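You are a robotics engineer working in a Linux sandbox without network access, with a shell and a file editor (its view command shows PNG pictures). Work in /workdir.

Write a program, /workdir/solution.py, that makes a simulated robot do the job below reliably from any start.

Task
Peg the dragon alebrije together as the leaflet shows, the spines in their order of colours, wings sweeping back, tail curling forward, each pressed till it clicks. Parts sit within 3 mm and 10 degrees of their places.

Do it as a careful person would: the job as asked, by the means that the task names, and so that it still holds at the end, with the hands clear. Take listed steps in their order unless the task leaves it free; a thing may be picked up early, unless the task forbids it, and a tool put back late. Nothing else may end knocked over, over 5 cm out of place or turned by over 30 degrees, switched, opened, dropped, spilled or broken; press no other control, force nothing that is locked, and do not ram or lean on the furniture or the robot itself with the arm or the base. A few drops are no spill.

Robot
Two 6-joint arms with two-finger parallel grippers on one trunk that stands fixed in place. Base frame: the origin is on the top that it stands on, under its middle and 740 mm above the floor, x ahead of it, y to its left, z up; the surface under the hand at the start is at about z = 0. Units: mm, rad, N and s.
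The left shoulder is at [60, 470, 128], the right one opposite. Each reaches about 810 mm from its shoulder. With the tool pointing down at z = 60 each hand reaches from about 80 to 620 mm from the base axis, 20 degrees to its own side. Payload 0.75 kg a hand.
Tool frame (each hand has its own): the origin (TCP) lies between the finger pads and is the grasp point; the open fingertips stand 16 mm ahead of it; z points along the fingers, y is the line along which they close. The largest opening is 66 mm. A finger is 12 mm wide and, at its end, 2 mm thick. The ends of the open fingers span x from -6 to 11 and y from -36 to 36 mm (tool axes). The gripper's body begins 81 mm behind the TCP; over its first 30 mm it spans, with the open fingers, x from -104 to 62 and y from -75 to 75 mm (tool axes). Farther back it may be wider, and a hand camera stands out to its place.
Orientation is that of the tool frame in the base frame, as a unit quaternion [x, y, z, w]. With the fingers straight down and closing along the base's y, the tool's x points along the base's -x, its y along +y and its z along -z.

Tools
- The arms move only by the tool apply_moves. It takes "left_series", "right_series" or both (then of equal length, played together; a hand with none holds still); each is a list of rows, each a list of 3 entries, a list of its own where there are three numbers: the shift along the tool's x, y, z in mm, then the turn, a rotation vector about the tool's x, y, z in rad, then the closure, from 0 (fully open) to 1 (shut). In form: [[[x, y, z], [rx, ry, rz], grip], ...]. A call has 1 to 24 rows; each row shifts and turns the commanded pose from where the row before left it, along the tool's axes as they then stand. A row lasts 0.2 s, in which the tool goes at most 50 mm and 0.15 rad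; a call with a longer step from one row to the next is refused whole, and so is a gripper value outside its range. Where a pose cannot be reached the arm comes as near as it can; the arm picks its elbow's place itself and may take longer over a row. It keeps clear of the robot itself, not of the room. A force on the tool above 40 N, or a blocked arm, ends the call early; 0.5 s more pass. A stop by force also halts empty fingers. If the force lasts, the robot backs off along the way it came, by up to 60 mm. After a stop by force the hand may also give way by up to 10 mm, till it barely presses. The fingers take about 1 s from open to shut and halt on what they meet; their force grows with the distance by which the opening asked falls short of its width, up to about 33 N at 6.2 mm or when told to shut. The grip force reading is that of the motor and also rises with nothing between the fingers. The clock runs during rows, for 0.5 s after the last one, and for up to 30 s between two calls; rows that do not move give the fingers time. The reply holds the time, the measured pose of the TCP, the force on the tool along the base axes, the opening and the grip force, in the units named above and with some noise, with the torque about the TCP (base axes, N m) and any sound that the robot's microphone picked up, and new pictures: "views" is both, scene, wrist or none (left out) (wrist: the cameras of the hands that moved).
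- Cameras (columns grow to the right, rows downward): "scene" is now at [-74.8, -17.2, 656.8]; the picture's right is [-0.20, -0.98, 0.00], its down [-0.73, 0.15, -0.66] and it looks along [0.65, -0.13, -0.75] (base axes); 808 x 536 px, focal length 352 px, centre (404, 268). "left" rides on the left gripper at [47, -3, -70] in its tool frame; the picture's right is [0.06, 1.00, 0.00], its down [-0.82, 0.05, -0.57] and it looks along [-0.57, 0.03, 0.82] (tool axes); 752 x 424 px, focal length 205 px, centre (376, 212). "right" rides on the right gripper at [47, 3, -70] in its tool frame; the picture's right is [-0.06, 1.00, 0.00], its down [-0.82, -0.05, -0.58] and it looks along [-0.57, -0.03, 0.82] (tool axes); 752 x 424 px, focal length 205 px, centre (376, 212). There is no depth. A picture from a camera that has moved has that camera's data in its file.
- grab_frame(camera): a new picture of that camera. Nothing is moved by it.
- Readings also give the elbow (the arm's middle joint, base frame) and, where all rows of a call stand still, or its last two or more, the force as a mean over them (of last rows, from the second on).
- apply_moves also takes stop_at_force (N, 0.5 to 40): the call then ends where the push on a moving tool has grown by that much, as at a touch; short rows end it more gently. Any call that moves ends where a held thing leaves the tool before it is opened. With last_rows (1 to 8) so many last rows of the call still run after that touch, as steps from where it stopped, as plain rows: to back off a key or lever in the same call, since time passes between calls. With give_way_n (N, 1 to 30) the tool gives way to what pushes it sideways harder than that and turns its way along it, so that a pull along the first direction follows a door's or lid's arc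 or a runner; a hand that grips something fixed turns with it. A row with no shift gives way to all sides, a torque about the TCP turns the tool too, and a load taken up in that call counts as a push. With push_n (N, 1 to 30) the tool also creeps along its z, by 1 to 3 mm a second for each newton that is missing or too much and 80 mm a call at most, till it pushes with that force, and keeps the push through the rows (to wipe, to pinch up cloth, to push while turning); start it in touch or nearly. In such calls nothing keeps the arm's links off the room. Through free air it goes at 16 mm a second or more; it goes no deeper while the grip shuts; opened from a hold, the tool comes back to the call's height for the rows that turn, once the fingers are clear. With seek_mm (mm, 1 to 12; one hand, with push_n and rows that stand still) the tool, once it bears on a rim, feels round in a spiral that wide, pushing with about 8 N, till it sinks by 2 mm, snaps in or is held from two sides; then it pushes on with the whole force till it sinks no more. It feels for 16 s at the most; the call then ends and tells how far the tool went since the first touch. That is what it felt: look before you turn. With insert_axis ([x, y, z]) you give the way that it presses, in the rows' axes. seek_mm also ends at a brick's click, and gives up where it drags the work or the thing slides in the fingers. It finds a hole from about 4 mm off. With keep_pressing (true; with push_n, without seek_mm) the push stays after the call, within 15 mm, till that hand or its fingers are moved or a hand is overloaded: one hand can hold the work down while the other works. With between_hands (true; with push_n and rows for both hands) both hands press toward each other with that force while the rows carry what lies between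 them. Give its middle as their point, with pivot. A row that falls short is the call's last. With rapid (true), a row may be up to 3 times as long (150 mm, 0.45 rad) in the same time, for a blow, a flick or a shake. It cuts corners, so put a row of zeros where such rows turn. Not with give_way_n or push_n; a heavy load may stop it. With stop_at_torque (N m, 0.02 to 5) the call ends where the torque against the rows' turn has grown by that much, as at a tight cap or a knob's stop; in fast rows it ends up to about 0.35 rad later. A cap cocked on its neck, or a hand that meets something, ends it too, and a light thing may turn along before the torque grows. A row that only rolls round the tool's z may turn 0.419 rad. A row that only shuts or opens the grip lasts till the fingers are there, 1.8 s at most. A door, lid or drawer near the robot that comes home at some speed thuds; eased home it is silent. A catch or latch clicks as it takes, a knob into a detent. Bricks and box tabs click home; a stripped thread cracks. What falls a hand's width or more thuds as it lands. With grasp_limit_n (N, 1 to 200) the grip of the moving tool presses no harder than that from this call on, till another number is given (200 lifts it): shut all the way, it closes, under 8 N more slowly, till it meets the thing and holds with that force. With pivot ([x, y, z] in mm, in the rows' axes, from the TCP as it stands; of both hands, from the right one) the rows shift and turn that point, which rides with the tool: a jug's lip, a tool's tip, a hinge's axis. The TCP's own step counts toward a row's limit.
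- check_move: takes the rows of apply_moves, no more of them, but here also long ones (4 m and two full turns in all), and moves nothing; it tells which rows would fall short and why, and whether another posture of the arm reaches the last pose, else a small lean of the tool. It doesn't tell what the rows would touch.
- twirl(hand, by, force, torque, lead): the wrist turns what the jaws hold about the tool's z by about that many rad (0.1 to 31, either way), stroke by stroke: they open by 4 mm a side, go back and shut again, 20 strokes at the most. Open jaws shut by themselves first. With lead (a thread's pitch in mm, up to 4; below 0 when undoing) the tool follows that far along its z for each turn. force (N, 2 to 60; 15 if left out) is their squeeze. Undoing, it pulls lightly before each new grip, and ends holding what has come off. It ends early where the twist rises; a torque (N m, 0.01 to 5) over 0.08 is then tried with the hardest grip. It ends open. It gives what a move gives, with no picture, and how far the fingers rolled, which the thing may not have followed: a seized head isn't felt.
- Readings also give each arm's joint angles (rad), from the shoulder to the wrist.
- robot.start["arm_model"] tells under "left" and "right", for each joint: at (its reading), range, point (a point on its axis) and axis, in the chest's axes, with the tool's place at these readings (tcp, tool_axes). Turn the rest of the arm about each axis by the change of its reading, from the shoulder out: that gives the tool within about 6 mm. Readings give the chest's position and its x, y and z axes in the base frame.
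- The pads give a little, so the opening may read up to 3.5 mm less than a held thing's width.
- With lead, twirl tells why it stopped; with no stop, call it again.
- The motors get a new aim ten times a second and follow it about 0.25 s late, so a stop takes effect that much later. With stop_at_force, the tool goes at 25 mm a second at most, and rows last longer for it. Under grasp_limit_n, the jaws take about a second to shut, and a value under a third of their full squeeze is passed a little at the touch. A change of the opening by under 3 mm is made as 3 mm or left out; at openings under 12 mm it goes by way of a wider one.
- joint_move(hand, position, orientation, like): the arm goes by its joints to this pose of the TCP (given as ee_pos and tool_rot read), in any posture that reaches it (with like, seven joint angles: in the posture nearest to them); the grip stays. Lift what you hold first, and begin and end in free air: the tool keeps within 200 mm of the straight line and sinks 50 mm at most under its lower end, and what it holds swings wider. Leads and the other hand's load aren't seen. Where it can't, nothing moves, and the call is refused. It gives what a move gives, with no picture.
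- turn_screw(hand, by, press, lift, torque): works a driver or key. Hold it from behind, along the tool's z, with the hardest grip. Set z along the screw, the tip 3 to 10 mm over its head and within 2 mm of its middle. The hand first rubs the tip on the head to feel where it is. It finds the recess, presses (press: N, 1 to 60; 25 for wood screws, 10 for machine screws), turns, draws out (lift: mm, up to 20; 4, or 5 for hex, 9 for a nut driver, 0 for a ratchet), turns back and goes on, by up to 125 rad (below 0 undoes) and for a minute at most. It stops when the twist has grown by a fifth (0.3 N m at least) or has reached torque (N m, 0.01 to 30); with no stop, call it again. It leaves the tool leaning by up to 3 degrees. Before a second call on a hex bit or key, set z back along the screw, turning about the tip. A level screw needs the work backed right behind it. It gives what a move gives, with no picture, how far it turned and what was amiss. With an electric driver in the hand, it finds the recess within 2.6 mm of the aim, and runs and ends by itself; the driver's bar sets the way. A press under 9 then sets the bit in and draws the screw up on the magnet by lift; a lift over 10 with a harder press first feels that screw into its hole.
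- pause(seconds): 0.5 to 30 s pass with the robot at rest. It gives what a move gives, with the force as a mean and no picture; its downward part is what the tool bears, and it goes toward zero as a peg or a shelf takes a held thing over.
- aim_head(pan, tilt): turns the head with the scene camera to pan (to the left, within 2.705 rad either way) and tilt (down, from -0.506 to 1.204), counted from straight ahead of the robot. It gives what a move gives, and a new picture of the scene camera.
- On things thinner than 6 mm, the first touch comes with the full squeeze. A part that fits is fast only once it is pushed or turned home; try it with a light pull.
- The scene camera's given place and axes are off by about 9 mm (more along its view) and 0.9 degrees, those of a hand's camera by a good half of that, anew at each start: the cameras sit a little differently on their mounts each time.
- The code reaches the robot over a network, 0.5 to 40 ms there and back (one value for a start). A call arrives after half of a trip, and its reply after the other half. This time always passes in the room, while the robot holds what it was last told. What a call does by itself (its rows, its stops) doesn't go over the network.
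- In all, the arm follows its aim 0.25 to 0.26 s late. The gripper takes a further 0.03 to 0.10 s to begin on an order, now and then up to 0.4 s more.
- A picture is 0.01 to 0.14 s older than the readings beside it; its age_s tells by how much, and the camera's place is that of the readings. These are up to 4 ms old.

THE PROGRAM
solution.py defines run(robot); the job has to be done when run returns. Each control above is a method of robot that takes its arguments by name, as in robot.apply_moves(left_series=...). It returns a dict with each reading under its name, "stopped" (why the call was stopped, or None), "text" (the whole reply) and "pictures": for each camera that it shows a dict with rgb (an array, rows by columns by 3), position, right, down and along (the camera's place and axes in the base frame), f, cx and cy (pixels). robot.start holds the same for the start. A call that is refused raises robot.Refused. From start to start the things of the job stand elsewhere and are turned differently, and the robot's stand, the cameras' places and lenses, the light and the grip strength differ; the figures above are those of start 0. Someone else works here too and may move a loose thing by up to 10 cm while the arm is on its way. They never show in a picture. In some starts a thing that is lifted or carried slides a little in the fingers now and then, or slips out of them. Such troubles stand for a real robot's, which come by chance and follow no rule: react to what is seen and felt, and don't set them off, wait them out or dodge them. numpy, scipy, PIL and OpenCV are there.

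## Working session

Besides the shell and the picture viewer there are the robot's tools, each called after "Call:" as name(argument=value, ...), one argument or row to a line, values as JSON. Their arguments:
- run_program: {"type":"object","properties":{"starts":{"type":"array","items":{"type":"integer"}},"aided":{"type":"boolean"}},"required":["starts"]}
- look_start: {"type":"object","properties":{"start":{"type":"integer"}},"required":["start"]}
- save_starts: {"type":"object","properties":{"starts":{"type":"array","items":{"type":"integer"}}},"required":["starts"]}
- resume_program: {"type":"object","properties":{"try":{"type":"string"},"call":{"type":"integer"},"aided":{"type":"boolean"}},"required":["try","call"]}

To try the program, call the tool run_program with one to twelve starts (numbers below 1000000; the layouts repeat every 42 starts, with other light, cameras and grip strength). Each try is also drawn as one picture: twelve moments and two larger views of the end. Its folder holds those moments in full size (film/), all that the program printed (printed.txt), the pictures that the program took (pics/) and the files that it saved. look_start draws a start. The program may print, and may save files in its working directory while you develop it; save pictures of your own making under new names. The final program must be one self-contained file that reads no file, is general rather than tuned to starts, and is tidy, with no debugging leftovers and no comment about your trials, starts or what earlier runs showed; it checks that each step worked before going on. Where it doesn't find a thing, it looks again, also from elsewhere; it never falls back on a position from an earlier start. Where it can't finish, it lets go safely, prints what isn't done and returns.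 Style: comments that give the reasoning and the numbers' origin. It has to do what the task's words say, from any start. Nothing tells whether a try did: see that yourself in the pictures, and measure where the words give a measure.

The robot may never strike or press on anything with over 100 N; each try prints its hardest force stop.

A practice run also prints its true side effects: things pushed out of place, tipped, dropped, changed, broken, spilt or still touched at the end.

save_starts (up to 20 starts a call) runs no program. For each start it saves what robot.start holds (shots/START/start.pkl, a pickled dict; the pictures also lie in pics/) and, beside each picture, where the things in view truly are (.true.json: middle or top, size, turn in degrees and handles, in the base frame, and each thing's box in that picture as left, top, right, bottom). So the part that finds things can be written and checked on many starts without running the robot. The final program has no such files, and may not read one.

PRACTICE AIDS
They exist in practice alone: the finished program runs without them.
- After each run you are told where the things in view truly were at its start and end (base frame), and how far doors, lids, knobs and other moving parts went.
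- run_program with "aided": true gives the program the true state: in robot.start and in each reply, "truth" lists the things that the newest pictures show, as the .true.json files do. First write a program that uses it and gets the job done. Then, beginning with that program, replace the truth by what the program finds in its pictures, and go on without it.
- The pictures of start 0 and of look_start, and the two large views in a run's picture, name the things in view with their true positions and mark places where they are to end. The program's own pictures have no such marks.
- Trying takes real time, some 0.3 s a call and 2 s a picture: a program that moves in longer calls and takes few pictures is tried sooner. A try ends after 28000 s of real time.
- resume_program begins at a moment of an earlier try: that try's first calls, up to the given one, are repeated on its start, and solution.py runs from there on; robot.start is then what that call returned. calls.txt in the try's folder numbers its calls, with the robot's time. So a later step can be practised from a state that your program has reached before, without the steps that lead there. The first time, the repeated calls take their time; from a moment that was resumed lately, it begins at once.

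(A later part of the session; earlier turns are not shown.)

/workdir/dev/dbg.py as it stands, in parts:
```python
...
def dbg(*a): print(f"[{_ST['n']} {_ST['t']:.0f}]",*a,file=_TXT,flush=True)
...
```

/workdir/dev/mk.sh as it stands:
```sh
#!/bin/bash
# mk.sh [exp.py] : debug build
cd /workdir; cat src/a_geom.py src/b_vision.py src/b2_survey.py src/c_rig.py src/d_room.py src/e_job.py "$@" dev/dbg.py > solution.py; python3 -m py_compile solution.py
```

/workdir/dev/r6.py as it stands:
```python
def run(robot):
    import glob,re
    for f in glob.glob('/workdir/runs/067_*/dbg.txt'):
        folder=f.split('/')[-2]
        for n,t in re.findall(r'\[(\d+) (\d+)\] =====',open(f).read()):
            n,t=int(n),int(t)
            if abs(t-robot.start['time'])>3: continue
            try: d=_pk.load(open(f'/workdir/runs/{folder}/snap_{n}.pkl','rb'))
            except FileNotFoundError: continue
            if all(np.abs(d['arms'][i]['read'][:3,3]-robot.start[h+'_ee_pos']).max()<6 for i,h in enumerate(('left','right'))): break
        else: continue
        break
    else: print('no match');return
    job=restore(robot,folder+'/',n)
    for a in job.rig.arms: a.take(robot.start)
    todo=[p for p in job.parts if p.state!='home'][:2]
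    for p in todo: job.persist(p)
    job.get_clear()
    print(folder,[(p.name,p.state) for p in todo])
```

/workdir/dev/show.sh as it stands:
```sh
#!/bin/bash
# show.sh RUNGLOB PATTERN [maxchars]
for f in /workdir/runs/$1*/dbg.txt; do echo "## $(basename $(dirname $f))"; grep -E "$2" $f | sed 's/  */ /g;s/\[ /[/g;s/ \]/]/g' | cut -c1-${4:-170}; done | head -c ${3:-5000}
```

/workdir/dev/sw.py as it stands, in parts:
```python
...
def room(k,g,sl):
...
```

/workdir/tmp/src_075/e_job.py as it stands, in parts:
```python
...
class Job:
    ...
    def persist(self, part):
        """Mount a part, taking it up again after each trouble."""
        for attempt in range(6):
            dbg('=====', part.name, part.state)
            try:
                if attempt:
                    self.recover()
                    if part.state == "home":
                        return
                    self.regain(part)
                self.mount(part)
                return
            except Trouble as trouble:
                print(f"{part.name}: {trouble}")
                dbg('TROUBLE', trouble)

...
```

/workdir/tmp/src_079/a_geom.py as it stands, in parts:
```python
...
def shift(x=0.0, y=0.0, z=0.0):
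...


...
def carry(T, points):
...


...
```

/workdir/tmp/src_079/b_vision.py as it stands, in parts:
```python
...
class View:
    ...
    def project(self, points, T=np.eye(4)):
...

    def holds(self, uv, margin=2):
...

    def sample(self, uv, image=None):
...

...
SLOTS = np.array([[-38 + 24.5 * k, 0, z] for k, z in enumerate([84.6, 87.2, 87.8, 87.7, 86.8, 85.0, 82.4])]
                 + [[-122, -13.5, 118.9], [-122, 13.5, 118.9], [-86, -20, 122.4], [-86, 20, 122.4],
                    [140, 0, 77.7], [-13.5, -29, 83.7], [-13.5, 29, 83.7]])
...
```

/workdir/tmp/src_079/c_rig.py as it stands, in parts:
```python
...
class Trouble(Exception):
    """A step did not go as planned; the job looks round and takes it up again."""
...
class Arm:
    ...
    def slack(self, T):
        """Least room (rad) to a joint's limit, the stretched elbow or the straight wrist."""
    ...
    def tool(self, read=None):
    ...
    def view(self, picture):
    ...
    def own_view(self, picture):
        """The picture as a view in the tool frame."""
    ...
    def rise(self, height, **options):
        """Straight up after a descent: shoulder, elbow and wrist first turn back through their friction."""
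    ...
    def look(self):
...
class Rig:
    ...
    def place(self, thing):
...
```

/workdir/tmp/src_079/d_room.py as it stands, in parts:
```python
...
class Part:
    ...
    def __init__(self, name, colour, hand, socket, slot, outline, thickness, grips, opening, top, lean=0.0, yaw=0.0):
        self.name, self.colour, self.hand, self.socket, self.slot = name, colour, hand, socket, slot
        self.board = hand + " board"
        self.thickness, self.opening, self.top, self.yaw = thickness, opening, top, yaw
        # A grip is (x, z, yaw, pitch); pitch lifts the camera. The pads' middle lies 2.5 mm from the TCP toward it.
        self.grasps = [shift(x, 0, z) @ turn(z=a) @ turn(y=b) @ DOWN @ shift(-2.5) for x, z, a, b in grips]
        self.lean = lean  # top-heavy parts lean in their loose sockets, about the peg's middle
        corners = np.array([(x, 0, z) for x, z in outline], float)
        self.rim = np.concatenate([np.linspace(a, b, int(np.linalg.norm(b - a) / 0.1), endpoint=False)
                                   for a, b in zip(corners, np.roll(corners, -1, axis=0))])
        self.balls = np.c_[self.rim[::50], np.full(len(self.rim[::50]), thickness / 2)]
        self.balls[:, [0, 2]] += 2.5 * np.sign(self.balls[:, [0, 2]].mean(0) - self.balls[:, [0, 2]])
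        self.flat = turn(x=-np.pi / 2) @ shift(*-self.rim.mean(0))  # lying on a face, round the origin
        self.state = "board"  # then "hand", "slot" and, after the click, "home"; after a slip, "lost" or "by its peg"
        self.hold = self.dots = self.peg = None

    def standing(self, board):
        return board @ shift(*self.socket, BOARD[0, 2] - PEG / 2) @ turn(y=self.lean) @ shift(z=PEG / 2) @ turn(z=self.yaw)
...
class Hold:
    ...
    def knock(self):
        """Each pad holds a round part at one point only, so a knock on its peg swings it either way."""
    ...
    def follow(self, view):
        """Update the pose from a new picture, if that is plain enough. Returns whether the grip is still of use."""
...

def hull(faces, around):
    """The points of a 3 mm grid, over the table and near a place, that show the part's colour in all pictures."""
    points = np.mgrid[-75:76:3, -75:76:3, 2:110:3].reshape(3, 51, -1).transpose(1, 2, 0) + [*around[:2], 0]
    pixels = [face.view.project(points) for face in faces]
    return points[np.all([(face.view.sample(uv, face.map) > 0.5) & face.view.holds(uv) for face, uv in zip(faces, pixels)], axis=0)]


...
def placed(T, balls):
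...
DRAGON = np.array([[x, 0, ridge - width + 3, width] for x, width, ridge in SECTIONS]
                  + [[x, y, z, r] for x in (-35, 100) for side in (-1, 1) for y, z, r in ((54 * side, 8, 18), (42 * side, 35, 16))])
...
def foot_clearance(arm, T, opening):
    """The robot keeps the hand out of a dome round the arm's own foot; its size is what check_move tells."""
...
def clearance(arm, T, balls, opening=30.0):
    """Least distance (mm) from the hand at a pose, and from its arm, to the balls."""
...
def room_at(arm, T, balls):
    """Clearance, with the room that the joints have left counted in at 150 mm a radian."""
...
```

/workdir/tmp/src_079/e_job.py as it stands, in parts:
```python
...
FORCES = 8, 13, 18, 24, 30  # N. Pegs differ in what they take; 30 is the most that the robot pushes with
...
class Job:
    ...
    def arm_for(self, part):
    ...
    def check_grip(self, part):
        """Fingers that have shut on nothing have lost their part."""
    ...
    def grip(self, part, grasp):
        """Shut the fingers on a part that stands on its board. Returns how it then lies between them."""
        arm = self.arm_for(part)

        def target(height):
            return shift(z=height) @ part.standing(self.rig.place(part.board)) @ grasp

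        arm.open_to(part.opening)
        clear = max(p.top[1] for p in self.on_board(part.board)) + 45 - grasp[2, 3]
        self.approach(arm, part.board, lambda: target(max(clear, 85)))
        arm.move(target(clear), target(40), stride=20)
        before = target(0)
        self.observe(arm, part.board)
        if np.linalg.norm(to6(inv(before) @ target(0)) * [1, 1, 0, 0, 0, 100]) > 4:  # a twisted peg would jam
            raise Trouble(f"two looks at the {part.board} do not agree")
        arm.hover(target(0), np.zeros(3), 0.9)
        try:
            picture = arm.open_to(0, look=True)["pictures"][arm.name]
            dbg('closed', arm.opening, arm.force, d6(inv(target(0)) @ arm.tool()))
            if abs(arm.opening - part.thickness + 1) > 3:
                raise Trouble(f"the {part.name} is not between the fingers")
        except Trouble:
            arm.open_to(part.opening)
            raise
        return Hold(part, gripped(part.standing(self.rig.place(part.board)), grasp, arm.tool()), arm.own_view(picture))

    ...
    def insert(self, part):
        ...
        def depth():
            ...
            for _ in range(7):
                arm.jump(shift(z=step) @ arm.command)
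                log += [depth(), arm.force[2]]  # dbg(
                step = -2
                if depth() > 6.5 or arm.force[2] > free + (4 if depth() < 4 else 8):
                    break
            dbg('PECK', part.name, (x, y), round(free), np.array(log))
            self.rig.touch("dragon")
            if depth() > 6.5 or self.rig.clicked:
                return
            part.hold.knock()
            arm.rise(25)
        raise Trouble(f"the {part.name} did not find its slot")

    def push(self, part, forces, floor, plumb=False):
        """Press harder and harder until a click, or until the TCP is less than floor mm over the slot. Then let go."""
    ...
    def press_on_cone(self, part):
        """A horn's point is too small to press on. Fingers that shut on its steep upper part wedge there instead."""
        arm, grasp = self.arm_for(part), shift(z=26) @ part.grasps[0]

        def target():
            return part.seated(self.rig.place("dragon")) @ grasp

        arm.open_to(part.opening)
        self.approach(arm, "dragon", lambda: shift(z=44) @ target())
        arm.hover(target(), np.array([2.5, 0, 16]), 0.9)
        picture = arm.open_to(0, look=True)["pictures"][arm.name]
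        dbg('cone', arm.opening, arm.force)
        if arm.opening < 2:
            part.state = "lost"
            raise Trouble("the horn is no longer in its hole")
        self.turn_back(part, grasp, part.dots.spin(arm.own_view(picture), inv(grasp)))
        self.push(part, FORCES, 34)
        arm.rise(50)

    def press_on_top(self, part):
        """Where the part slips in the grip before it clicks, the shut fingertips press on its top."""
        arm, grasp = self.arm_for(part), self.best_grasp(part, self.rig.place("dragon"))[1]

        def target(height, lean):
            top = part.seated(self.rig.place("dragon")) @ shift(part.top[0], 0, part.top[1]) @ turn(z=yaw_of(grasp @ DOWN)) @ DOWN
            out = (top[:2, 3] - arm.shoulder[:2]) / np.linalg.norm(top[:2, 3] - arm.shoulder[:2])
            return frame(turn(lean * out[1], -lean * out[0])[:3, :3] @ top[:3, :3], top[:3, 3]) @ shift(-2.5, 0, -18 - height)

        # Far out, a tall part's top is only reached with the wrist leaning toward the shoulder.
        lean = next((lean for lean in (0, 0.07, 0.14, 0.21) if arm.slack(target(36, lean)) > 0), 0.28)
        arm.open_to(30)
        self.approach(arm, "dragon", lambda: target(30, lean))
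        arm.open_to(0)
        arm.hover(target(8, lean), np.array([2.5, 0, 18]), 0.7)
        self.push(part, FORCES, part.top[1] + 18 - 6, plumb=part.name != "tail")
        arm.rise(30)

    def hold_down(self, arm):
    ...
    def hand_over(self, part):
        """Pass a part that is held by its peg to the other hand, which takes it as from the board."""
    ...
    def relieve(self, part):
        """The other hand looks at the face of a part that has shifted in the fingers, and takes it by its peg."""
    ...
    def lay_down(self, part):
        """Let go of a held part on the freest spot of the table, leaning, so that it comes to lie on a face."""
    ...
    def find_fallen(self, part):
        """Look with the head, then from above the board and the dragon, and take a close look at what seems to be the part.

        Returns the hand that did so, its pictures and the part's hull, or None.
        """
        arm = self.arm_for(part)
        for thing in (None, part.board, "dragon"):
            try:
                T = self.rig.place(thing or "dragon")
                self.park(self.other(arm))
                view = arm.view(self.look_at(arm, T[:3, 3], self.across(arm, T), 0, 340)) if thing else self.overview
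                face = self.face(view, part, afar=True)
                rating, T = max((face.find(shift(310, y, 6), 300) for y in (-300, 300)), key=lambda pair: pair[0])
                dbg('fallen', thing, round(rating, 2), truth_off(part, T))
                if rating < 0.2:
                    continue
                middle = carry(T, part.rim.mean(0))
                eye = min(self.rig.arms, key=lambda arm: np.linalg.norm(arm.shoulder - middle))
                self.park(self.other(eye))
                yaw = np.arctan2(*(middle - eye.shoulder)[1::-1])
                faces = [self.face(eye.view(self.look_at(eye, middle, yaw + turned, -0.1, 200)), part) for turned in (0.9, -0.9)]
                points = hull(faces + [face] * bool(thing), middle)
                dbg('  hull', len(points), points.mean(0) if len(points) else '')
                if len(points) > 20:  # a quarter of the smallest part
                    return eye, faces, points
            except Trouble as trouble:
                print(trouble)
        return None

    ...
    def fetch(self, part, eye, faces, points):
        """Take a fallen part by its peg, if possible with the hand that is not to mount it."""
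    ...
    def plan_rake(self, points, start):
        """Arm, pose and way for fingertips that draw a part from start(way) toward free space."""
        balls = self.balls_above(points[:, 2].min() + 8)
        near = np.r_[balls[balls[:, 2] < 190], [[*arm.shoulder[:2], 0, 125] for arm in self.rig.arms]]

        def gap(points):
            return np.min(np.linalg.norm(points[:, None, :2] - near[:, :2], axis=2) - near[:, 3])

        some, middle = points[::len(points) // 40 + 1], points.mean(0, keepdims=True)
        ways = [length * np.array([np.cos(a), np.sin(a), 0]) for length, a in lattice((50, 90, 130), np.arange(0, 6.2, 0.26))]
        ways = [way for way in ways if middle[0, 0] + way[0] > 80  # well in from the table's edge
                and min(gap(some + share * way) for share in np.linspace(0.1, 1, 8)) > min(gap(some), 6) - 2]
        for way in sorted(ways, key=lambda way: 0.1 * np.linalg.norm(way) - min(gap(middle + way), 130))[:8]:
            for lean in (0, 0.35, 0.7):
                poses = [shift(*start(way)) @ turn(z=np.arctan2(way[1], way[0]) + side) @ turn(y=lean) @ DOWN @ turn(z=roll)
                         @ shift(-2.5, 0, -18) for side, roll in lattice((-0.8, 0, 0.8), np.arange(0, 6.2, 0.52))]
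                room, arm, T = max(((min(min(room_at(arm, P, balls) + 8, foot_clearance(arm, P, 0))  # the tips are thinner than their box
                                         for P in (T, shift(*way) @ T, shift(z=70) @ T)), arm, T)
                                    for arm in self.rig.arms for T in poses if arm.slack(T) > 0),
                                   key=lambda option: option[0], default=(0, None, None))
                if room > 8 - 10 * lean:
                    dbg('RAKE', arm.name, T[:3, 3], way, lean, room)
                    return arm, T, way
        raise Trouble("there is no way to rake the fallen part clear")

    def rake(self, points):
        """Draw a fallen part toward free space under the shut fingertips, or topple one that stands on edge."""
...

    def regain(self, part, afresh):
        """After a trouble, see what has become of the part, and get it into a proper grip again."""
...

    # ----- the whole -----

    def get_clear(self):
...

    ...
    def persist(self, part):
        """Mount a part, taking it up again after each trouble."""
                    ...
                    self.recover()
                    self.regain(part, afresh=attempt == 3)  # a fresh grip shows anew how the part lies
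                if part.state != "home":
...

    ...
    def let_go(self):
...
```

```bash
cd /workdir && python - <<'E'
import cv2,numpy as np,glob,os
d='runs/079_start1055/pics/'
ids=['642_right','645_right','649_right','651_scene','652_left','654_right','657_left','663_left','691_left','693_right','697_right','699_right']
ims=[]
for i in ids:
    im=cv2.resize(cv2.imread(d+i+'.png'),(500,290));cv2.putText(im,i,(5,20),0,0.7,(0,255,255),2);ims.append(im)
cv2.imwrite('tmp/m.png',np.vstack([np.hstack(ims[k:k+3]) for k in range(0,12,3)]))
E
sed -n 585,665p runs/079_start1055/calls.txt | awk '{printf "%s:%s:%s ",$1,$2,substr($4,1,1)}'
```

```text
585:859.8:j 586:861.5:a 587:862.7:a 588:868.0:a 589:870.4:a 590:871.8:a 591:872.5:a 592:873.5:j 593:874.3:j 594:875.4:a 595:876.2:j 596:877.0:j 597:877.8:j 598:879.3:a 599:883.0:a 600:884.1:a 601:887.0:a 602:889.8:a 603:890.5:a 604:894.7:a 605:900.2:a 606:902.8:a 607:908.4:a 608:910.9:a 609:912.3:a 610:913.6:a 611:919.0:a 612:921.1:a 613:922.1:a 614:923.3:a 615:924.1:j 616:924.9:j 617:925.6:j 618:926.4:j 619:927.2:j 620:928.0:j 621:928.8:j 622:929.5:j 623:930.2:j 624:931.0:j 625:932.3:a 626:933.7:a 627:935.8:a 628:938.9:a 629:944.4:a 630:948.3:a 631:949.8:a 632:955.4:a 633:957.1:a 634:957.9:j 635:958.7:j 636:959.5:j 637:960.3:j 638:961.8:a 639:962.6:a 640:963.9:a 641:964.7:a 642:966.4:a 643:970.2:a 644:975.5:a 645:977.9:a 646:980.0:a 647:980.7:a 648:982.2:j 649:983.0:j 650:983.8:j 651:984.5:j 652:985.3:j 653:986.0:j 654:986.8:j 655:987.5:j 656:988.3:j 657:990.0:a 658:991.7:a 659:993.5:a 660:994.2:j 661:996.2:a 662:996.9:j 663:997.7:j 664:999.5:a 665:1003.2:a 
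```

View /workdir/tmp/m.png

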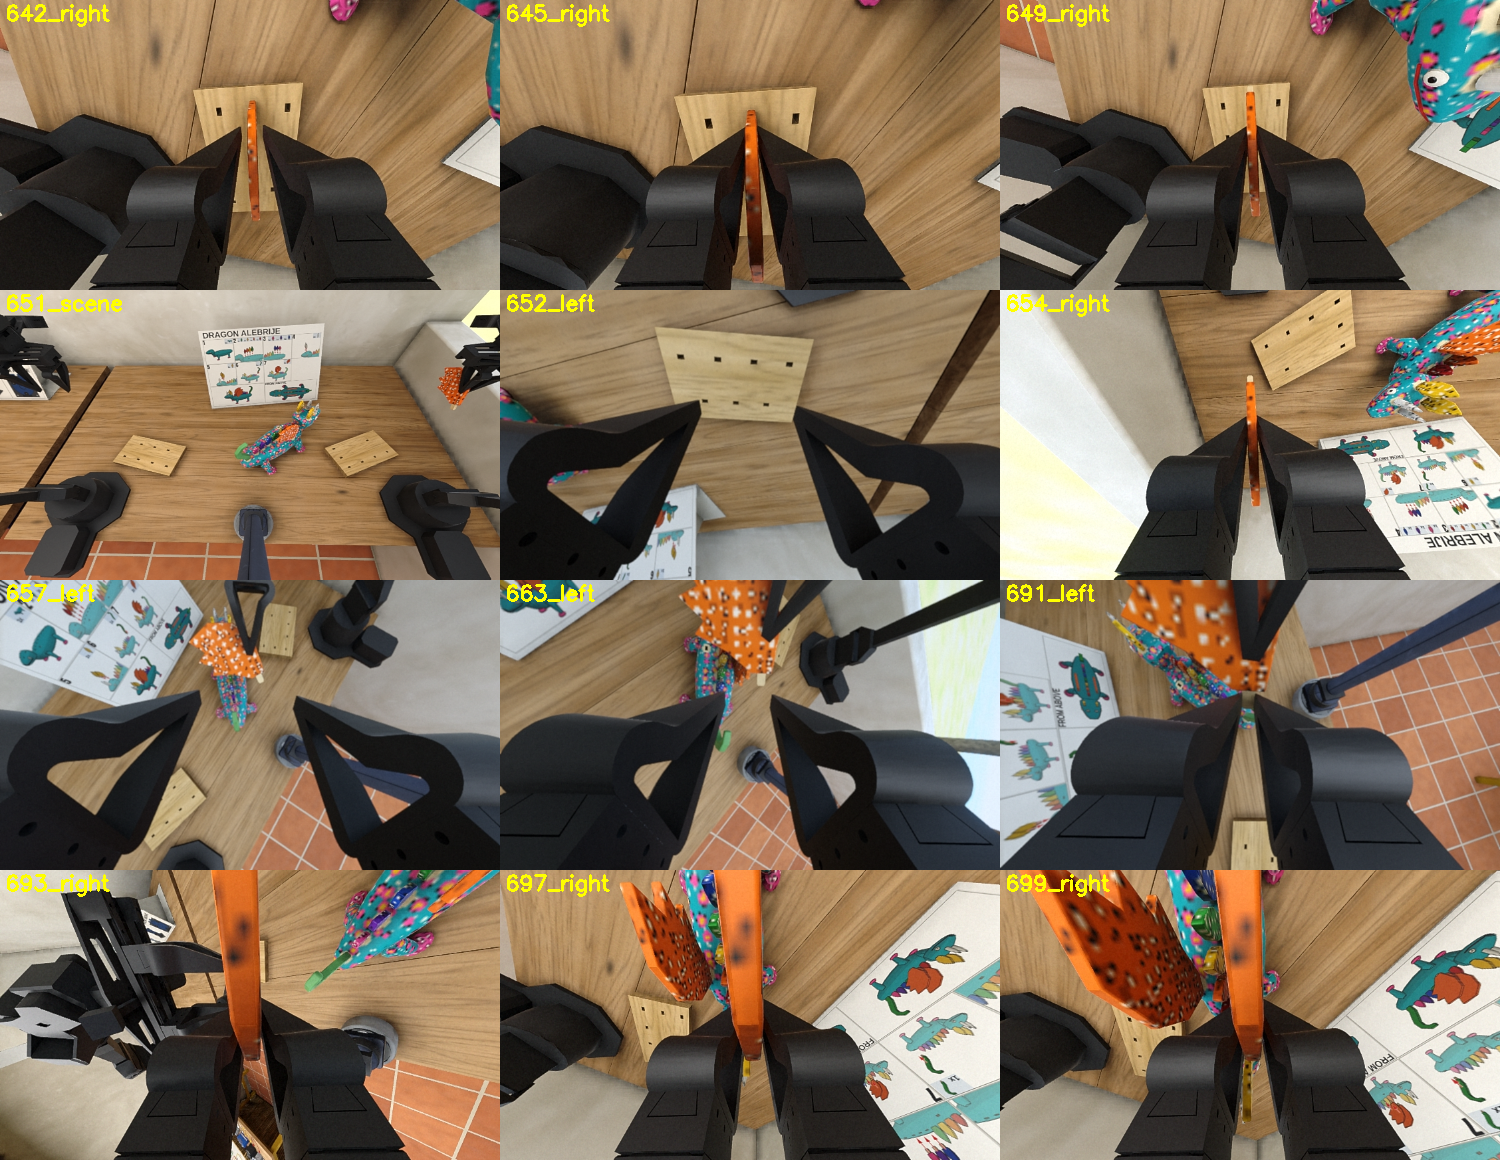

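```bash
cd /workdir && python - <<'E'
import re
def sub(f,a,b):
    s=open(f).read(); assert s.count(a)==1,(a,s.count(a)); open(f,'w').write(s.replace(a,b))
d='src/d_room.py';e='src/e_job.py'
sub(d,"""        self.hold = self.dots = self.peg = None
""","""        self.hold = self.dots = self.peg = None
        self.misses = 0  # how often in a row the fingers have not met it, or its peg has not met the slot
""")
sub(e,"""            if abs(arm.opening - part.thickness + 1) > 3:
                raise Trouble(f"the {part.name} is not between the fingers")
""","""            part.misses = (part.misses + 1) * (arm.opening < 2.5)
            if abs(arm.opening - part.thickness + 1) > 3:
                raise Trouble(f"the {part.name} is not between the fingers")
""")
sub(e,"""            if depth() > 6.5 or self.rig.clicked:
                return
            part.hold.knock()
            arm.rise(25)
""","""            if depth() > 6.5 or self.rig.clicked:
                part.misses = 0
                return
            part.hold.knock()
            arm.rise(25)
        part.misses += 1
""")
sub(e,"""            part.state = "lost"
            raise Trouble("the horn is no longer in its hole")
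""","""            part.misses += 1
            raise Trouble("the horn is not between the fingers")
""")
sub(e,"""        self.push(part, FORCES, part.top[1] + 18 - 6, plumb=part.name != "tail")
        arm.rise(30)
""","""        floor = part.top[1] + 18 - 6  # shut fingertips reach 18 mm ahead; 6 mm under its top, they have missed the part
        self.push(part, FORCES, floor, plumb=part.name != "tail")
        part.misses += arm.tool()[2, 3] < SLOTS[part.slot, 2] + floor
        arm.rise(30)
""")
sub(e,"""                points = hull(faces + [face] * bool(thing), middle)
""","""                points = hull(faces + [face] * bool(thing), middle, placed(self.rig.place("dragon"), DRAGON))
""")
sub(d,'''def hull(faces, around):
    """The points of a 3 mm grid, over the table and near a place, that show the part's colour in all pictures."""
    points = np.mgrid[-75:76:3, -75:76:3, 2:110:3].reshape(3, 51, -1).transpose(1, 2, 0) + [*around[:2], 0]
    pixels = [face.view.project(points) for face in faces]
    return points[np.all([(face.view.sample(uv, face.map) > 0.5) & face.view.holds(uv) for face, uv in zip(faces, pixels)], axis=0)]
''','''def hull(faces, around, balls):
    """The points of a 3 mm grid, near a place and outside the balls, that show the part's colour in all pictures."""
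    points = np.mgrid[-75:76:3, -75:76:3, 2:110:3].reshape(3, 51, -1).transpose(1, 2, 0) + [*around[:2], 0]
    shown = True
    for face in faces:
        uv = face.view.project(points)
        shown = shown & (face.view.sample(uv, face.map) > 0.5) & face.view.holds(uv)
    points = points[shown]
    return points[np.all(np.linalg.norm(points[:, None] - balls[:, :3], axis=2) > balls[:, 3] + 4, axis=1)]
''')
sub(e,"""        some, middle = points[::len(points) // 40 + 1], points.mean(0, keepdims=True)
""","""        def room(arm, T, way):
            poses = [shift(*share * way) @ T for share in (0, 0.5, 1)] + [shift(z=70) @ T]
            return min(min(clearance(arm, P, balls, 0), 150 * arm.slack(P), foot_clearance(arm, P, 0)) for P in poses)

        balls[balls[:, 2] < 20, 3] -= 8  # only the fingertips come that low, and they are thinner than their box
        some, middle = points[::len(points) // 40 + 1], points.mean(0, keepdims=True)
""")
sub(e,"""                room, arm, T = max(((min(min(room_at(arm, P, balls) + 8, foot_clearance(arm, P, 0))  # the tips are thinner than their box
                                         for P in (T, shift(*way) @ T, shift(z=70) @ T)), arm, T)
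                                    for arm in self.rig.arms for T in poses if arm.slack(T) > 0),
                                   key=lambda option: option[0], default=(0, None, None))
                if room > 8 - 10 * lean:
                    dbg('RAKE', arm.name, T[:3, 3], way, lean, room)
                    return arm, T, way
""","""                options = [(arm, T, way) for arm in self.rig.arms for T in poses if arm.slack(T) > 0]
                best = max(options, key=lambda option: room(*option), default=None)
                if best and room(*best) > 4:
                    dbg('RAKE', best[0].name, best[1][:3, 3], way, lean, room(*best))
                    return best
""")
s=open(e).read()
i=s.index("    def regain(self");j=s.index("    # ----- the whole -----")
s=s[:i]+'''    def pick_up(self, part):
        """Search for a part that is not where it should be, and take it by its peg."""
        found = self.find_fallen(part)
        in_socket = carry(part.standing(self.rig.place(part.board)), part.rim.mean(0))
        if found is None or np.linalg.norm(found[2].mean(0) - in_socket) < 12:
            if part.state == "lost":  # it may have slid back into its socket; the next grip will tell
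                part.state, part.hand = "board", part.board.split()[0]
            return
        part.state = "lost"
        try:
            self.fetch(part, *found)
        except Trouble:
            if part.state == "lost":
                self.rake(found[2])
            raise

    def regain(self, part):
        """After a trouble, get a part that has slipped into a proper grip again. Two misses also count as a slip."""
        self.check_grip(part)
        arm, astray = self.arm_for(part), part.misses > 1
        part.misses %= 2
        if part.state == "hand" and (astray or not part.hold.follow(arm.own_view(arm.look()))):
            try:
                self.relieve(part)
            except Trouble as trouble:
                print(trouble)
                dbg('TROUBLE', trouble)
                self.lay_down(part)
        if part.state == "lost" or astray and part.state in ("board", "slot"):
            self.pick_up(part)
        if part.state == "by its peg":
            self.hand_over(part)

'''+s[j:]
s=s.replace("self.regain(part, afresh=attempt == 3)  # a fresh grip shows anew how the part lies","self.regain(part)")
open(e,'w').write(s)
E
cat > dev/x3.py <<'E'
FAULTS={13:('drop',0,0)}
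E
bash dev/mk.sh dev/r6.py dev/x3.py dev/inj.py; for r in runs/067_*; do echo $r $(grep -E "===== (tail|wing)" $r/dbg.txt | sed 's/ =====//;s/ board//' | tr '\n' ' '); done
```

```text
runs/067_start1008 [460 661] tail [532 766] wing [562 808] wing
runs/067_start1009 [474 680] tail [546 780] wing [576 820] wing
runs/067_start1010 [464 695] tail [516 772] wing [554 826] wing
runs/067_start1041 [432 632] tail [487 715] wing [522 761] wing
runs/067_start1042 [488 790] tail [529 849] wing [557 888] wing [569 905] wing hand [574 920] wing lost
runs/067_start1043 [469 644] tail [548 755] wing [588 806] wing
runs/067_start1044 [449 650] tail [510 736] wing [543 780] wing
runs/067_start1045 [466 686] tail [557 829] wing [593 874] wing
runs/067_start1046 [444 676] tail [479 725] wing [521 779] wing
runs/067_start1047 [462 664] tail [510 734] wing [547 786] wing
runs/067_start1048 [448 666] tail [525 787] wing [556 827] wing [729 987] wing hand
runs/067_start1049 [536 784] tail [574 840] wing [612 897] wing
```

```bash
cd /workdir && python - <<'E'
s=open('dev/r6.py').read()
s=s.replace("""    todo=[p for p in job.parts if p.state!='home'][:2]
    for p in todo: job.persist(p)
""","""    todo=[p for p in job.parts if p.state!='home'][:3]
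    for p in todo:
        job.persist(p)
        if p.state!='home':
            try: job.let_go();job.get_clear()
            except Trouble: pass
            p.state='gone'
""")
open('dev/r8.py','w').write(s)
E
echo "FAULTS={12:('drop',0,0),13:('drop',0,0)}" > dev/x3.py; bash dev/mk.sh dev/r8.py dev/x3.py dev/inj.py
```

```text
(no output)
```

Call:
resume_program(
  try="067_start1041",
  call=522,
  aided=true,
)

```text
start 1041: the program ran to its end; ended at 945 s after 111 calls; force stops 1, the hardest at 41 N; side effects: none; picture: runs/083_start1041/film.png
truly, at the start (base frame, mm): dragon body middle [203.0, -15.0, 62.0], turned 66.0 degrees; red spine middle [382.0, 374.0, 28.0], turned -114.0 degrees; orange spine middle [317.0, 376.0, 31.0], turned -114.0 degrees; yellow spine middle [342.0, 283.0, 34.0], turned -114.0 degrees; green spine middle [277.0, 284.0, 35.0], turned -114.0 degrees; blue spine middle [337.0, 421.0, 34.0], turned -114.0 degrees; purple spine middle [362.0, 329.0, 31.0], turned -114.0 degrees; pink spine middle [297.0, 330.0, 28.0], turned -114.0 degrees; white horn middle [197.0, -360.0, 34.0], turned -67.0 degrees; yellow ear middle [159.0, -268.0, 39.0], turned -67.0 degrees; orange wing middle [208.0, -282.0, 56.0], turned -67.0 degrees; white horn middle [216.0, -407.0, 34.0], turned -67.0 degrees; yellow ear middle [178.0, -314.0, 39.0], turned -67.0 degrees; orange wing middle [245.0, -267.0, 56.0], turned -67.0 degrees; green tail middle [274.0, -374.0, 63.0], turned -67.0 degrees; spine drying board middle [334.0, 341.0, 9.0], turned -114.0 degrees
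truly, at the end (base frame, mm): dragon body middle [231.0, 19.0, 62.0], turned 47.0 degrees; red spine middle [206.0, -8.0, 96.0], turned 46.0 degrees; orange spine middle [222.0, 10.0, 101.0], turned 47.0 degrees; yellow spine middle [239.0, 28.0, 104.0], turned 47.0 degrees; green spine middle [256.0, 46.0, 105.0], turned 47.0 degrees; blue spine middle [273.0, 64.0, 103.0], turned 47.0 degrees; purple spine middle [289.0, 81.0, 99.0], turned 47.0 degrees; pink spine middle [306.0, 99.0, 94.0], turned 47.0 degrees; white horn middle [138.0, -60.0, 137.0], turned 43.0 degrees; yellow ear middle [158.0, -29.0, 145.0], turned 47.0 degrees; orange wing middle [264.0, 12.0, 125.0], turned 47.0 degrees; white horn middle [158.0, -79.0, 137.0], turned 48.0 degrees; yellow ear middle [187.0, -57.0, 145.0], turned 47.0 degrees; orange wing middle [221.0, 51.0, 125.0], turned 47.0 degrees; green tail middle [337.0, 132.0, 124.0], turned 47.0 degrees; spine drying board middle [343.0, 338.0, 9.0], turned -113.0 degrees
wing: the wing has slipped out
wing: the right arm was stopped (stopped in row 7 (right hand): the force on the tool passed its limit at 41 N (the readings are from after the stop); the commanded pose is now the measured one)
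067_start1041 [('wing', 'home')]
```

Call:
resume_program(
  try="067_start1048",
  call=556,
  aided=true,
)

```text
start 1048: the program ran to its end; ended at 1214 s after 160 calls; force stops 0; side effects: none; picture: runs/084_start1048/film.png
truly, at the start (base frame, mm): dragon body middle [232.0, 41.0, 62.0], turned 147.0 degrees; red spine middle [263.0, 423.0, 28.0], turned -100.0 degrees; orange spine middle [199.0, 408.0, 31.0], turned -100.0 degrees; yellow spine middle [246.0, 324.0, 34.0], turned -100.0 degrees; green spine middle [182.0, 310.0, 35.0], turned -100.0 degrees; blue spine middle [208.0, 458.0, 34.0], turned -100.0 degrees; purple spine middle [254.0, 373.0, 31.0], turned -100.0 degrees; pink spine middle [191.0, 359.0, 28.0], turned -100.0 degrees; white horn middle [177.0, -262.0, 34.0], turned -126.0 degrees; yellow ear middle [235.0, -180.0, 39.0], turned -126.0 degrees; orange wing middle [249.0, -230.0, 56.0], turned -126.0 degrees; white horn middle [148.0, -302.0, 34.0], turned -126.0 degrees; yellow ear middle [206.0, -221.0, 39.0], turned -126.0 degrees; orange wing middle [281.0, -253.0, 56.0], turned -126.0 degrees; green tail middle [205.0, -334.0, 63.0], turned -126.0 degrees; spine drying board middle [225.0, 379.0, 9.0], turned -100.0 degrees
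truly, at the end (base frame, mm): dragon body middle [239.0, -15.0, 62.0], turned 158.0 degrees; red spine middle [274.0, -29.0, 96.0], turned 158.0 degrees; orange spine middle [251.0, -20.0, 101.0], turned 158.0 degrees; yellow spine middle [229.0, -10.0, 104.0], turned 157.0 degrees; green spine middle [206.0, -1.0, 105.0], turned 158.0 degrees; blue spine middle [183.0, 8.0, 103.0], turned 158.0 degrees; purple spine middle [161.0, 17.0, 99.0], turned 158.0 degrees; pink spine middle [138.0, 26.0, 94.0], turned 158.0 degrees; white horn middle [347.0, -73.0, 137.0], turned 160.0 degrees; yellow ear middle [311.0, -65.0, 145.0], turned 158.0 degrees; orange wing middle [74.0, -75.0, 4.0], turned -55.0 degrees; white horn middle [357.0, -48.0, 137.0], turned 160.0 degrees; yellow ear middle [326.0, -28.0, 145.0], turned 158.0 degrees; orange wing middle [213.0, -35.0, 125.0], turned 158.0 degrees; green tail middle [96.0, 43.0, 124.0], turned 159.0 degrees; spine drying board middle [242.0, 378.0, 9.0], turned -100.0 degrees
wing: the wing has shifted in the fingers
wing: the wing has slipped out
wing: the wing is not made out
wing: the wing is not made out
wing: the wing lies where no hand can take it
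wing: the wing lies where no hand can take it
wing: the wing lies where no hand can take it
wing: the wing lies where no hand can take it
067_start1048 [('wing', 'gone')]
```

Call:
resume_program(
  try="067_start1044",
  call=543,
  aided=true,
)

```text
start 1044: the program ran to its end; ended at 977 s after 103 calls; force stops 0; side effects: none; picture: runs/085_start1044/film.png
truly, at the start (base frame, mm): dragon body middle [239.0, -75.0, 62.0], turned -4.0 degrees; red spine middle [504.0, 242.0, 28.0], turned -120.0 degrees; orange spine middle [439.0, 251.0, 31.0], turned -120.0 degrees; yellow spine middle [453.0, 156.0, 34.0], turned -120.0 degrees; green spine middle [389.0, 164.0, 35.0], turned -120.0 degrees; blue spine middle [465.0, 294.0, 34.0], turned -120.0 degrees; purple spine middle [478.0, 199.0, 31.0], turned -120.0 degrees; pink spine middle [414.0, 207.0, 28.0], turned -120.0 degrees; white horn middle [270.0, -496.0, 34.0], turned -76.0 degrees; yellow ear middle [246.0, -399.0, 39.0], turned -76.0 degrees; orange wing middle [292.0, -420.0, 56.0], turned -76.0 degrees; white horn middle [282.0, -544.0, 34.0], turned -76.0 degrees; yellow ear middle [258.0, -447.0, 39.0], turned -76.0 degrees; orange wing middle [331.0, -411.0, 56.0], turned -76.0 degrees; green tail middle [343.0, -521.0, 63.0], turned -76.0 degrees; leaflet middle [593.0, -156.0, 133.0], turned -83.0 degrees
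truly, at the end (base frame, mm): dragon body middle [128.0, -97.0, 62.0], turned 52.0 degrees; red spine middle [105.0, -126.0, 96.0], turned 52.0 degrees; orange spine middle [120.0, -107.0, 101.0], turned 51.0 degrees; yellow spine middle [135.0, -88.0, 104.0], turned 52.0 degrees; green spine middle [150.0, -68.0, 105.0], turned 52.0 degrees; blue spine middle [165.0, -49.0, 103.0], turned 52.0 degrees; purple spine middle [181.0, -30.0, 99.0], turned 52.0 degrees; pink spine middle [196.0, -11.0, 94.0], turned 52.0 degrees; white horn middle [42.0, -184.0, 137.0], turned 58.0 degrees; yellow ear middle [59.0, -151.0, 145.0], turned 52.0 degrees; orange wing middle [358.0, -640.0, 43.0], turned 105.0 degrees; white horn middle [63.0, -200.0, 137.0], turned 54.0 degrees; yellow ear middle [90.0, -176.0, 145.0], turned 51.0 degrees; orange wing middle [115.0, -66.0, 125.0], turned 52.0 degrees; green tail middle [224.0, 25.0, 124.0], turned 51.0 degrees; wing drying board middle [305.0, -458.0, 9.0], turned -77.0 degrees
wing: the wing has slipped out
wing: the wing is not between the fingers
wing: the wing is not between the fingers
wing: the wing is not between the fingers
wing: the wing is not between the fingers
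wing: the wing is not between the fingers
wing: the wing is not between the fingers
wing: the wing is not between the fingers
067_start1044 [('wing', 'gone')]
```

```bash
cd /workdir; P='INJECT|after|TROUBLE|fallen|hull|faces|lies|  room|RAKE|down|raked|seized|peg|handed|meet|finger|====='; dev/show.sh 083 "$P" 2500 150; echo; dev/show.sh 084 "$P" 6000 150; echo; dev/show.sh 085 "$P" 2500 150
```

```text
## 083_start1041
[522 0] ===== wing board
[533 776] INJECT ('drop', 0, 0)
[536 780] after 0.0 [('orange wing', [298.0, -493.0, 43.0], 114.0, 116), ('orange wing', [132.0, -81.0, 125.0], 51.0, 0)]
[537 785] TROUBLE the wing has slipped out
[537 785] ===== wing lost
[539 790] fallen None 0.23 c[301. -536. 6.] off[12. 37. 41.3] tilt 90/116 yaw -159/114.0
[542 800] hull 1713 [302.18 -497.64 31.69]
[542 800] faces [0.09, 0.19] [1.15 0.47 0.66 -0.03 0. -0.]
[542 800] RAKE right [298.65 -469.13 50.] [11.28 -48.71 0.] 0 64.10862087732696
[545 810] REPLY stopped in row 7 (right hand): the force on the tool passed its limit at 41 N (the readings are from after the stop); the commanded po
[545 810] TROUBLE the right arm was stopped (stopped in row 7 (right hand): the force on the tool passed its limit at 41 N (the readings are from afte
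[545 810] ===== wing lost
[547 813] fallen None 0.23 c[321. -511. 6.] off[15.7 -2. 38.4] tilt 90/90 yaw 174/52.0
[550 823] hull 4393 [321.64 -479.58 24.67]
[550 823] faces [0.35, 0.55] [-0.25 0.47 -0.5 -0.09 -0.01 -0.11]
[550 823] lies c[340. -474. 9.] off[-0.5 -4.9 0.1] tilt 95/90 yaw 51/52.0
[550 823] room [-31.38 80.79]
[552 830] faces [0.36, 0.53, 0.53] [-0.44 -0.01 0.82 -0. -0. -0.03]
[552 830] peg c[340. -475. 10.] off[-0.8 -5.8 -0.6] tilt 95/90 yaw 51/52.0
[563 840] seized right 8.0 [-1.44 -1.99 9.1] [1.21 -3.83 5.12 -0.11 0.15 -0.03]
[566 843] meet right 0.51 [260. -60. 290.] [-0.16 0.7 -0.7] [0.11 -0.69 -0.71]
[579 863] seized left 6.0 [1.46 -2.69 1.72] [-1.8 3.08 1.67 -0.72 -0.28 0.06]
[580 863] finger 1.9871321 [-1.75 0. 1.75] [0.25 0. 0.25]
[583 868] handed c[278. -13. 306.] off[-0. 0. -1.4] tilt 45/45 yaw 13/13.0 [-1.01 0. 4.17 0. 0.39 0.]

## 084_start1048
[556 0] ===== wing board
[567 841] TROUBLE the wing has shifted in the fingers
[567 841] ===== wing hand
[572 852] meet right 0.51 [320. 0. 290.] [-0.34 0.63 -0.7] [0.12 -0.71 -0.7]
[574 861] faces [0.54] [-0.94 -3.03 0.85 0.08 -0.01 -0.]
[575 866] meet right 0.5 [320. -60. 290.] [0.21 0.69 -0.7] [-0.23 -0.7 -0.68]
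[578 873] faces [0.42] [-0.64 1.85 0.34 0.02 -0. -0.02]
[578 873] peg c[283. -26. 255.] off[-0.5 -0.8 -1.7] tilt 52/57 yaw 134/135.0
[591 884] seized left 7.8 [2.3 -1.68 4.22] [-0.07 0.57 2.5 0.1 0.33 -0.31]
[594 891] meet left 0.51 [200. 0. 290.] [-0.36 -0.62 -0.7] [0.4 0.58 -0.71]
[601 903] seized right 6.0 [0.33 1.48 4.18] [-1.73 -0.9 1.15 0.04 0.02 0.]
[602 904] finger 1.8453617 [-1.67 0. 3.83] [0.24 0. 0.24]
[605 908] handed c[154. -30. 303.] off[-0.5 -0.5 0.4] tilt 45/45 yaw 149/150.0 [-0.99 0. 5.41 0. 0.14 0.]
[606 912] INJECT ('drop', 0, 0)
[609 914] after 0.0 [('orange wing', [71.0, -38.0, 34.0], -76.0, 115), ('orange wing', [213.0, -35.0, 125.0], 158.0, 0)]
[610 917] TROUBLE the wing has slipped out
[610 917] ===== wing lost
[615 930] fallen None 0.08 c[121. -464. 6.] no truth
[616 933] fallen right board 0.12 c[301. 77. 6.] no truth
[617 938] fallen dragon 0.36 c[65. -26. 6.] off[-8.8 28. -10.7] tilt 90/114 yaw -115/-77.0
[619 945] hull 3269 [87.59 -37.92 25.76]
[619 945] faces [0.21, 0.29] [0.31 0.08 5.93 -0.1 0.01 0.07]
[619 945] RAKE right [81.27 -22.43 38.16] [60.91 -114.85 0.] 0.7 4.071545333653731
[624 964] down [90.61 -20.04 40.95] [4.4 3.49 7.34]
[625 969] raked [142.45 -137.16 31.79] [3.8 7.1 -5.6]
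[629 973] TROUBLE the wing is not made out
[629 973] ===== wing lost
[633 984] fallen None 0.09 c[121. -464. 6.] no truth
[634 987] fallen right board 0.12 c[301. 77. 6.] no truth
[635 991] fallen dragon 0.34 c[65. -34. 6.] off[-8.3 27. -7.2] tilt 90/112 yaw -115/-80.0
[637 999] hull 2821 [85.52 -43.95 21.73]
[637 999] faces [0.12, 0.34] [0.64 0.81 0.06 0.04 0. -0.03]
[637 999] RAKE right [81.15 -24.07 39.05] [20.31 -87.68 0.] 0.35 4.955011678283633
[642 1015] down [88.69 -21.82 41.1] [2.95 2.61 7.87]
[643 1019] raked [102.07 -113.22 30.26] [1.3 9. -3.3]
[647 1023] TROUBLE the wing is not made out
[647 1023] ===== wing lost
[649 1028] fallen None 0.09 c[121. -464. 6.] no truth
[650 1032] fallen right board 0.11 c[301. 77. 6.] no truth
[651 1036] fallen dragon 0.38 c[88. -23. 6.] off[13.6 -26. -21.3] tilt 90/119 yaw -5/-87.0
[653 1043] hull 4752 [87.02 -45.8 29.62]
[653 1043] faces [0.32, 0.37] [2.49 -1.6 -1.45 -0.03 -0.04 -0.]
[653 1043] lies c[70. -39. 16.] off[-4.2 16.1 -3.] tilt 92/119 yaw -92/-87.0
[653 1043] room [-37.23 -37.23]
[653 1043] RAKE right [88.04 -25.21 45.18] [-2.91 -89.95 0.] 0.35 6.046000455942043
[658 1059] down [89.39 -24.96 42.97] [0.73 1.84 5.07]
[659 1062] raked [84.57 -116.34 37.58] [-0.2 9.8 -2.3]
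[663 1066] TROUBLE the wing lies where no hand can take it
[663 1066] ===== wing lost
[665 1072] fallen None 0.09 c[121. -464. 6.] no truth
[666 1075] fallen right board 0.11 c[305. 77. 6.] no truth
[667 1080] fallen dragon 0.43 c[76. -71. 6.] off[-1.4 -2. 1.7] tilt 90/90 yaw -53/-55.0
[669 1088] hull 2697 [88.75 -71.38 20.07]
[669 1088] faces [0.34, 0.45] [0.33 3.62 0.77 0.06 -0. 0.01]
[669 1088] lies c[74. -75. 8.] off[0.5 -4.1 -1.7] tilt 87/90 yaw -56/-55.0
[669 1088] room [-29.39 -28.59]
[669 1088] RAKE right [90.04 -48.21 36.18] [-2.91 -89.95 0.] 0.35 13.266130326648295
[674 1104] down [89.64 -48.86 33.88] [-0.28 1.57 4.12]
[675 1107] raked [87.46 -139.57 30.5] [0.7 9.1 -2.2]
[679 1111] TROUBLE the wing lies where no hand can take it
[679 1111] ===== wing lost
[683 1122] fallen None 0.09 c[121. -464. 6.] no truth
[684 1125] fallen right board 0.11 c[301. 77. 6.] no truth
[685 1129] fallen dragon 0.43 c[76. -71. 6.] off[-1.6 -2. 3.1] tilt 90/90 yaw -53/-55.0
[687 1138] hull 2629 [89.19 -71.99 20.02]
[687 1138] faces [0.33, 0.46] [0.27 4.16 0.72 0.06 -0. -0.01]
[687 1138] lies c[74. -75. 8.] off[1.1 -3.9 -0.4] tilt 87/90 yaw -56/-55.0
[687 1138] room [-30.81 -28.9]
[687 1138] RAKE right [93.04 -51.21 36.18] [-2.91 -89.95 0.] 0.35 12.96722609582313
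[692 1153] down [92.68 -52.15 34.58] [-0.14 1.45 3.97]
[693 1157] raked [90.5 -142.28 30.29] [0.1 8.7 -1.7]
[697 1160] TROUBLE the wing lies where no hand can take it
[697 1160] ===== wing lost
[701 1171] fallen None 0.08 c[121. -464. 6.] no truth
[702 1174] fallen right board 0.12 c[301. 77. 6.] no truth
[703 1179] fallen dragon 0.44 c[75. -70. 6.] off[-3.2 -2. 3.5] tilt 90/90 yaw -56/-55.0
[705 1187] hull 2634 [88.83 -72.9 19.94]
[705 1187] faces [0.33, 0.46] [0.34 5.19 0.87 0.07 0. -0.]
[705 1187] lies c[74. -76. 7.] off[0.9 -3.1 -0.6] tilt 86/90 yaw -56/-55.0
[705 1187] room [-31.77 -26.79]
[705 1187] RAKE right [93.04 -51.21 36.18] [-2.91 -89.95 0.] 0.35 12.968957708095164
[710 1202] down [92.9 -51.76 34.07] [-0.17 1.74 4.2]
[711 1206] raked [90.73 -142.28 29.67] [0.4 9.4 -1.8]
[715 1210] TROUBLE the wing lies where no hand can take it

## 085_start1044
[543 0] ===== wing board
[554 795] INJECT ('drop', 0, 0)
[557 799] after 0.0 [('orange wing', [358.0, -640.0, 43.0], 105.0, 116), ('orange wing', [115.0, -66.0, 125.0], 52.0, 0)]
[559 805] TROUBLE the wing has slipped out
[559 805] ===== wing lost
[561 810] fallen None 0.14 c[350. -605. 6.] off[30.9 -37. 17.9] tilt 90/116 yaw 133/105.0
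[562 812] fallen right board 0.13 c[335. -594. 6.] off[19.2 42. 15.3] tilt 90/141 yaw 92/105.0
[563 818] fallen dragon 0.15 c[39. -406. 6.] no truth
[574 835] TROUBLE the wing is not between the fingers
[574 835] ===== wing board
[584 852] TROUBLE the wing is not between the fingers
[584 852] ===== wing board
[586 857] fallen None 0.14 c[350. -605. 6.] off[30.9 -37. 17.9] tilt 90/116 yaw 133/105.0
[587 860] fallen right board 0.13 c[335. -598. 6.] no truth
[588 865] fallen dragon 0.14 c[35. -410. 6.] no truth
[597 880] TROUBLE the wing is not between the fingers
[597 880] ===== wing board
[607 897] TROUBLE the wing is not between the fingers
[607 897] ===== wing board
[609 902] fallen None 0.14 c[350. -605. 6.] off[30.9 -37. 17.9] tilt 90/116 yaw 133/105.0
[610 905] fallen right board 0.13 c[335. -598. 6.] no truth
[611 910] fallen dragon 0.14 c[39. -409. 6.] no truth
[622 927] TROUBLE the wing is not between the fingers
[622 927] ===== wing board
[632 944] TROUBLE the wing is not between the fingers
[632 944] ===== wing board
[634 950] fallen None 0.15 c[350. -605. 6.] off[30.9 -37. 17.9] tilt 90/116 yaw 133/105.0
[635 952] fallen right board 0.13 c[339. -598. 6.] off[42.3 37. 17.6] tilt 90/116 yaw 92/105.0
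[636 957] fallen dragon 0.15 c[28. -417. 6.] no truth
[645 973] TROUBLE the wing is not between the fingers
```

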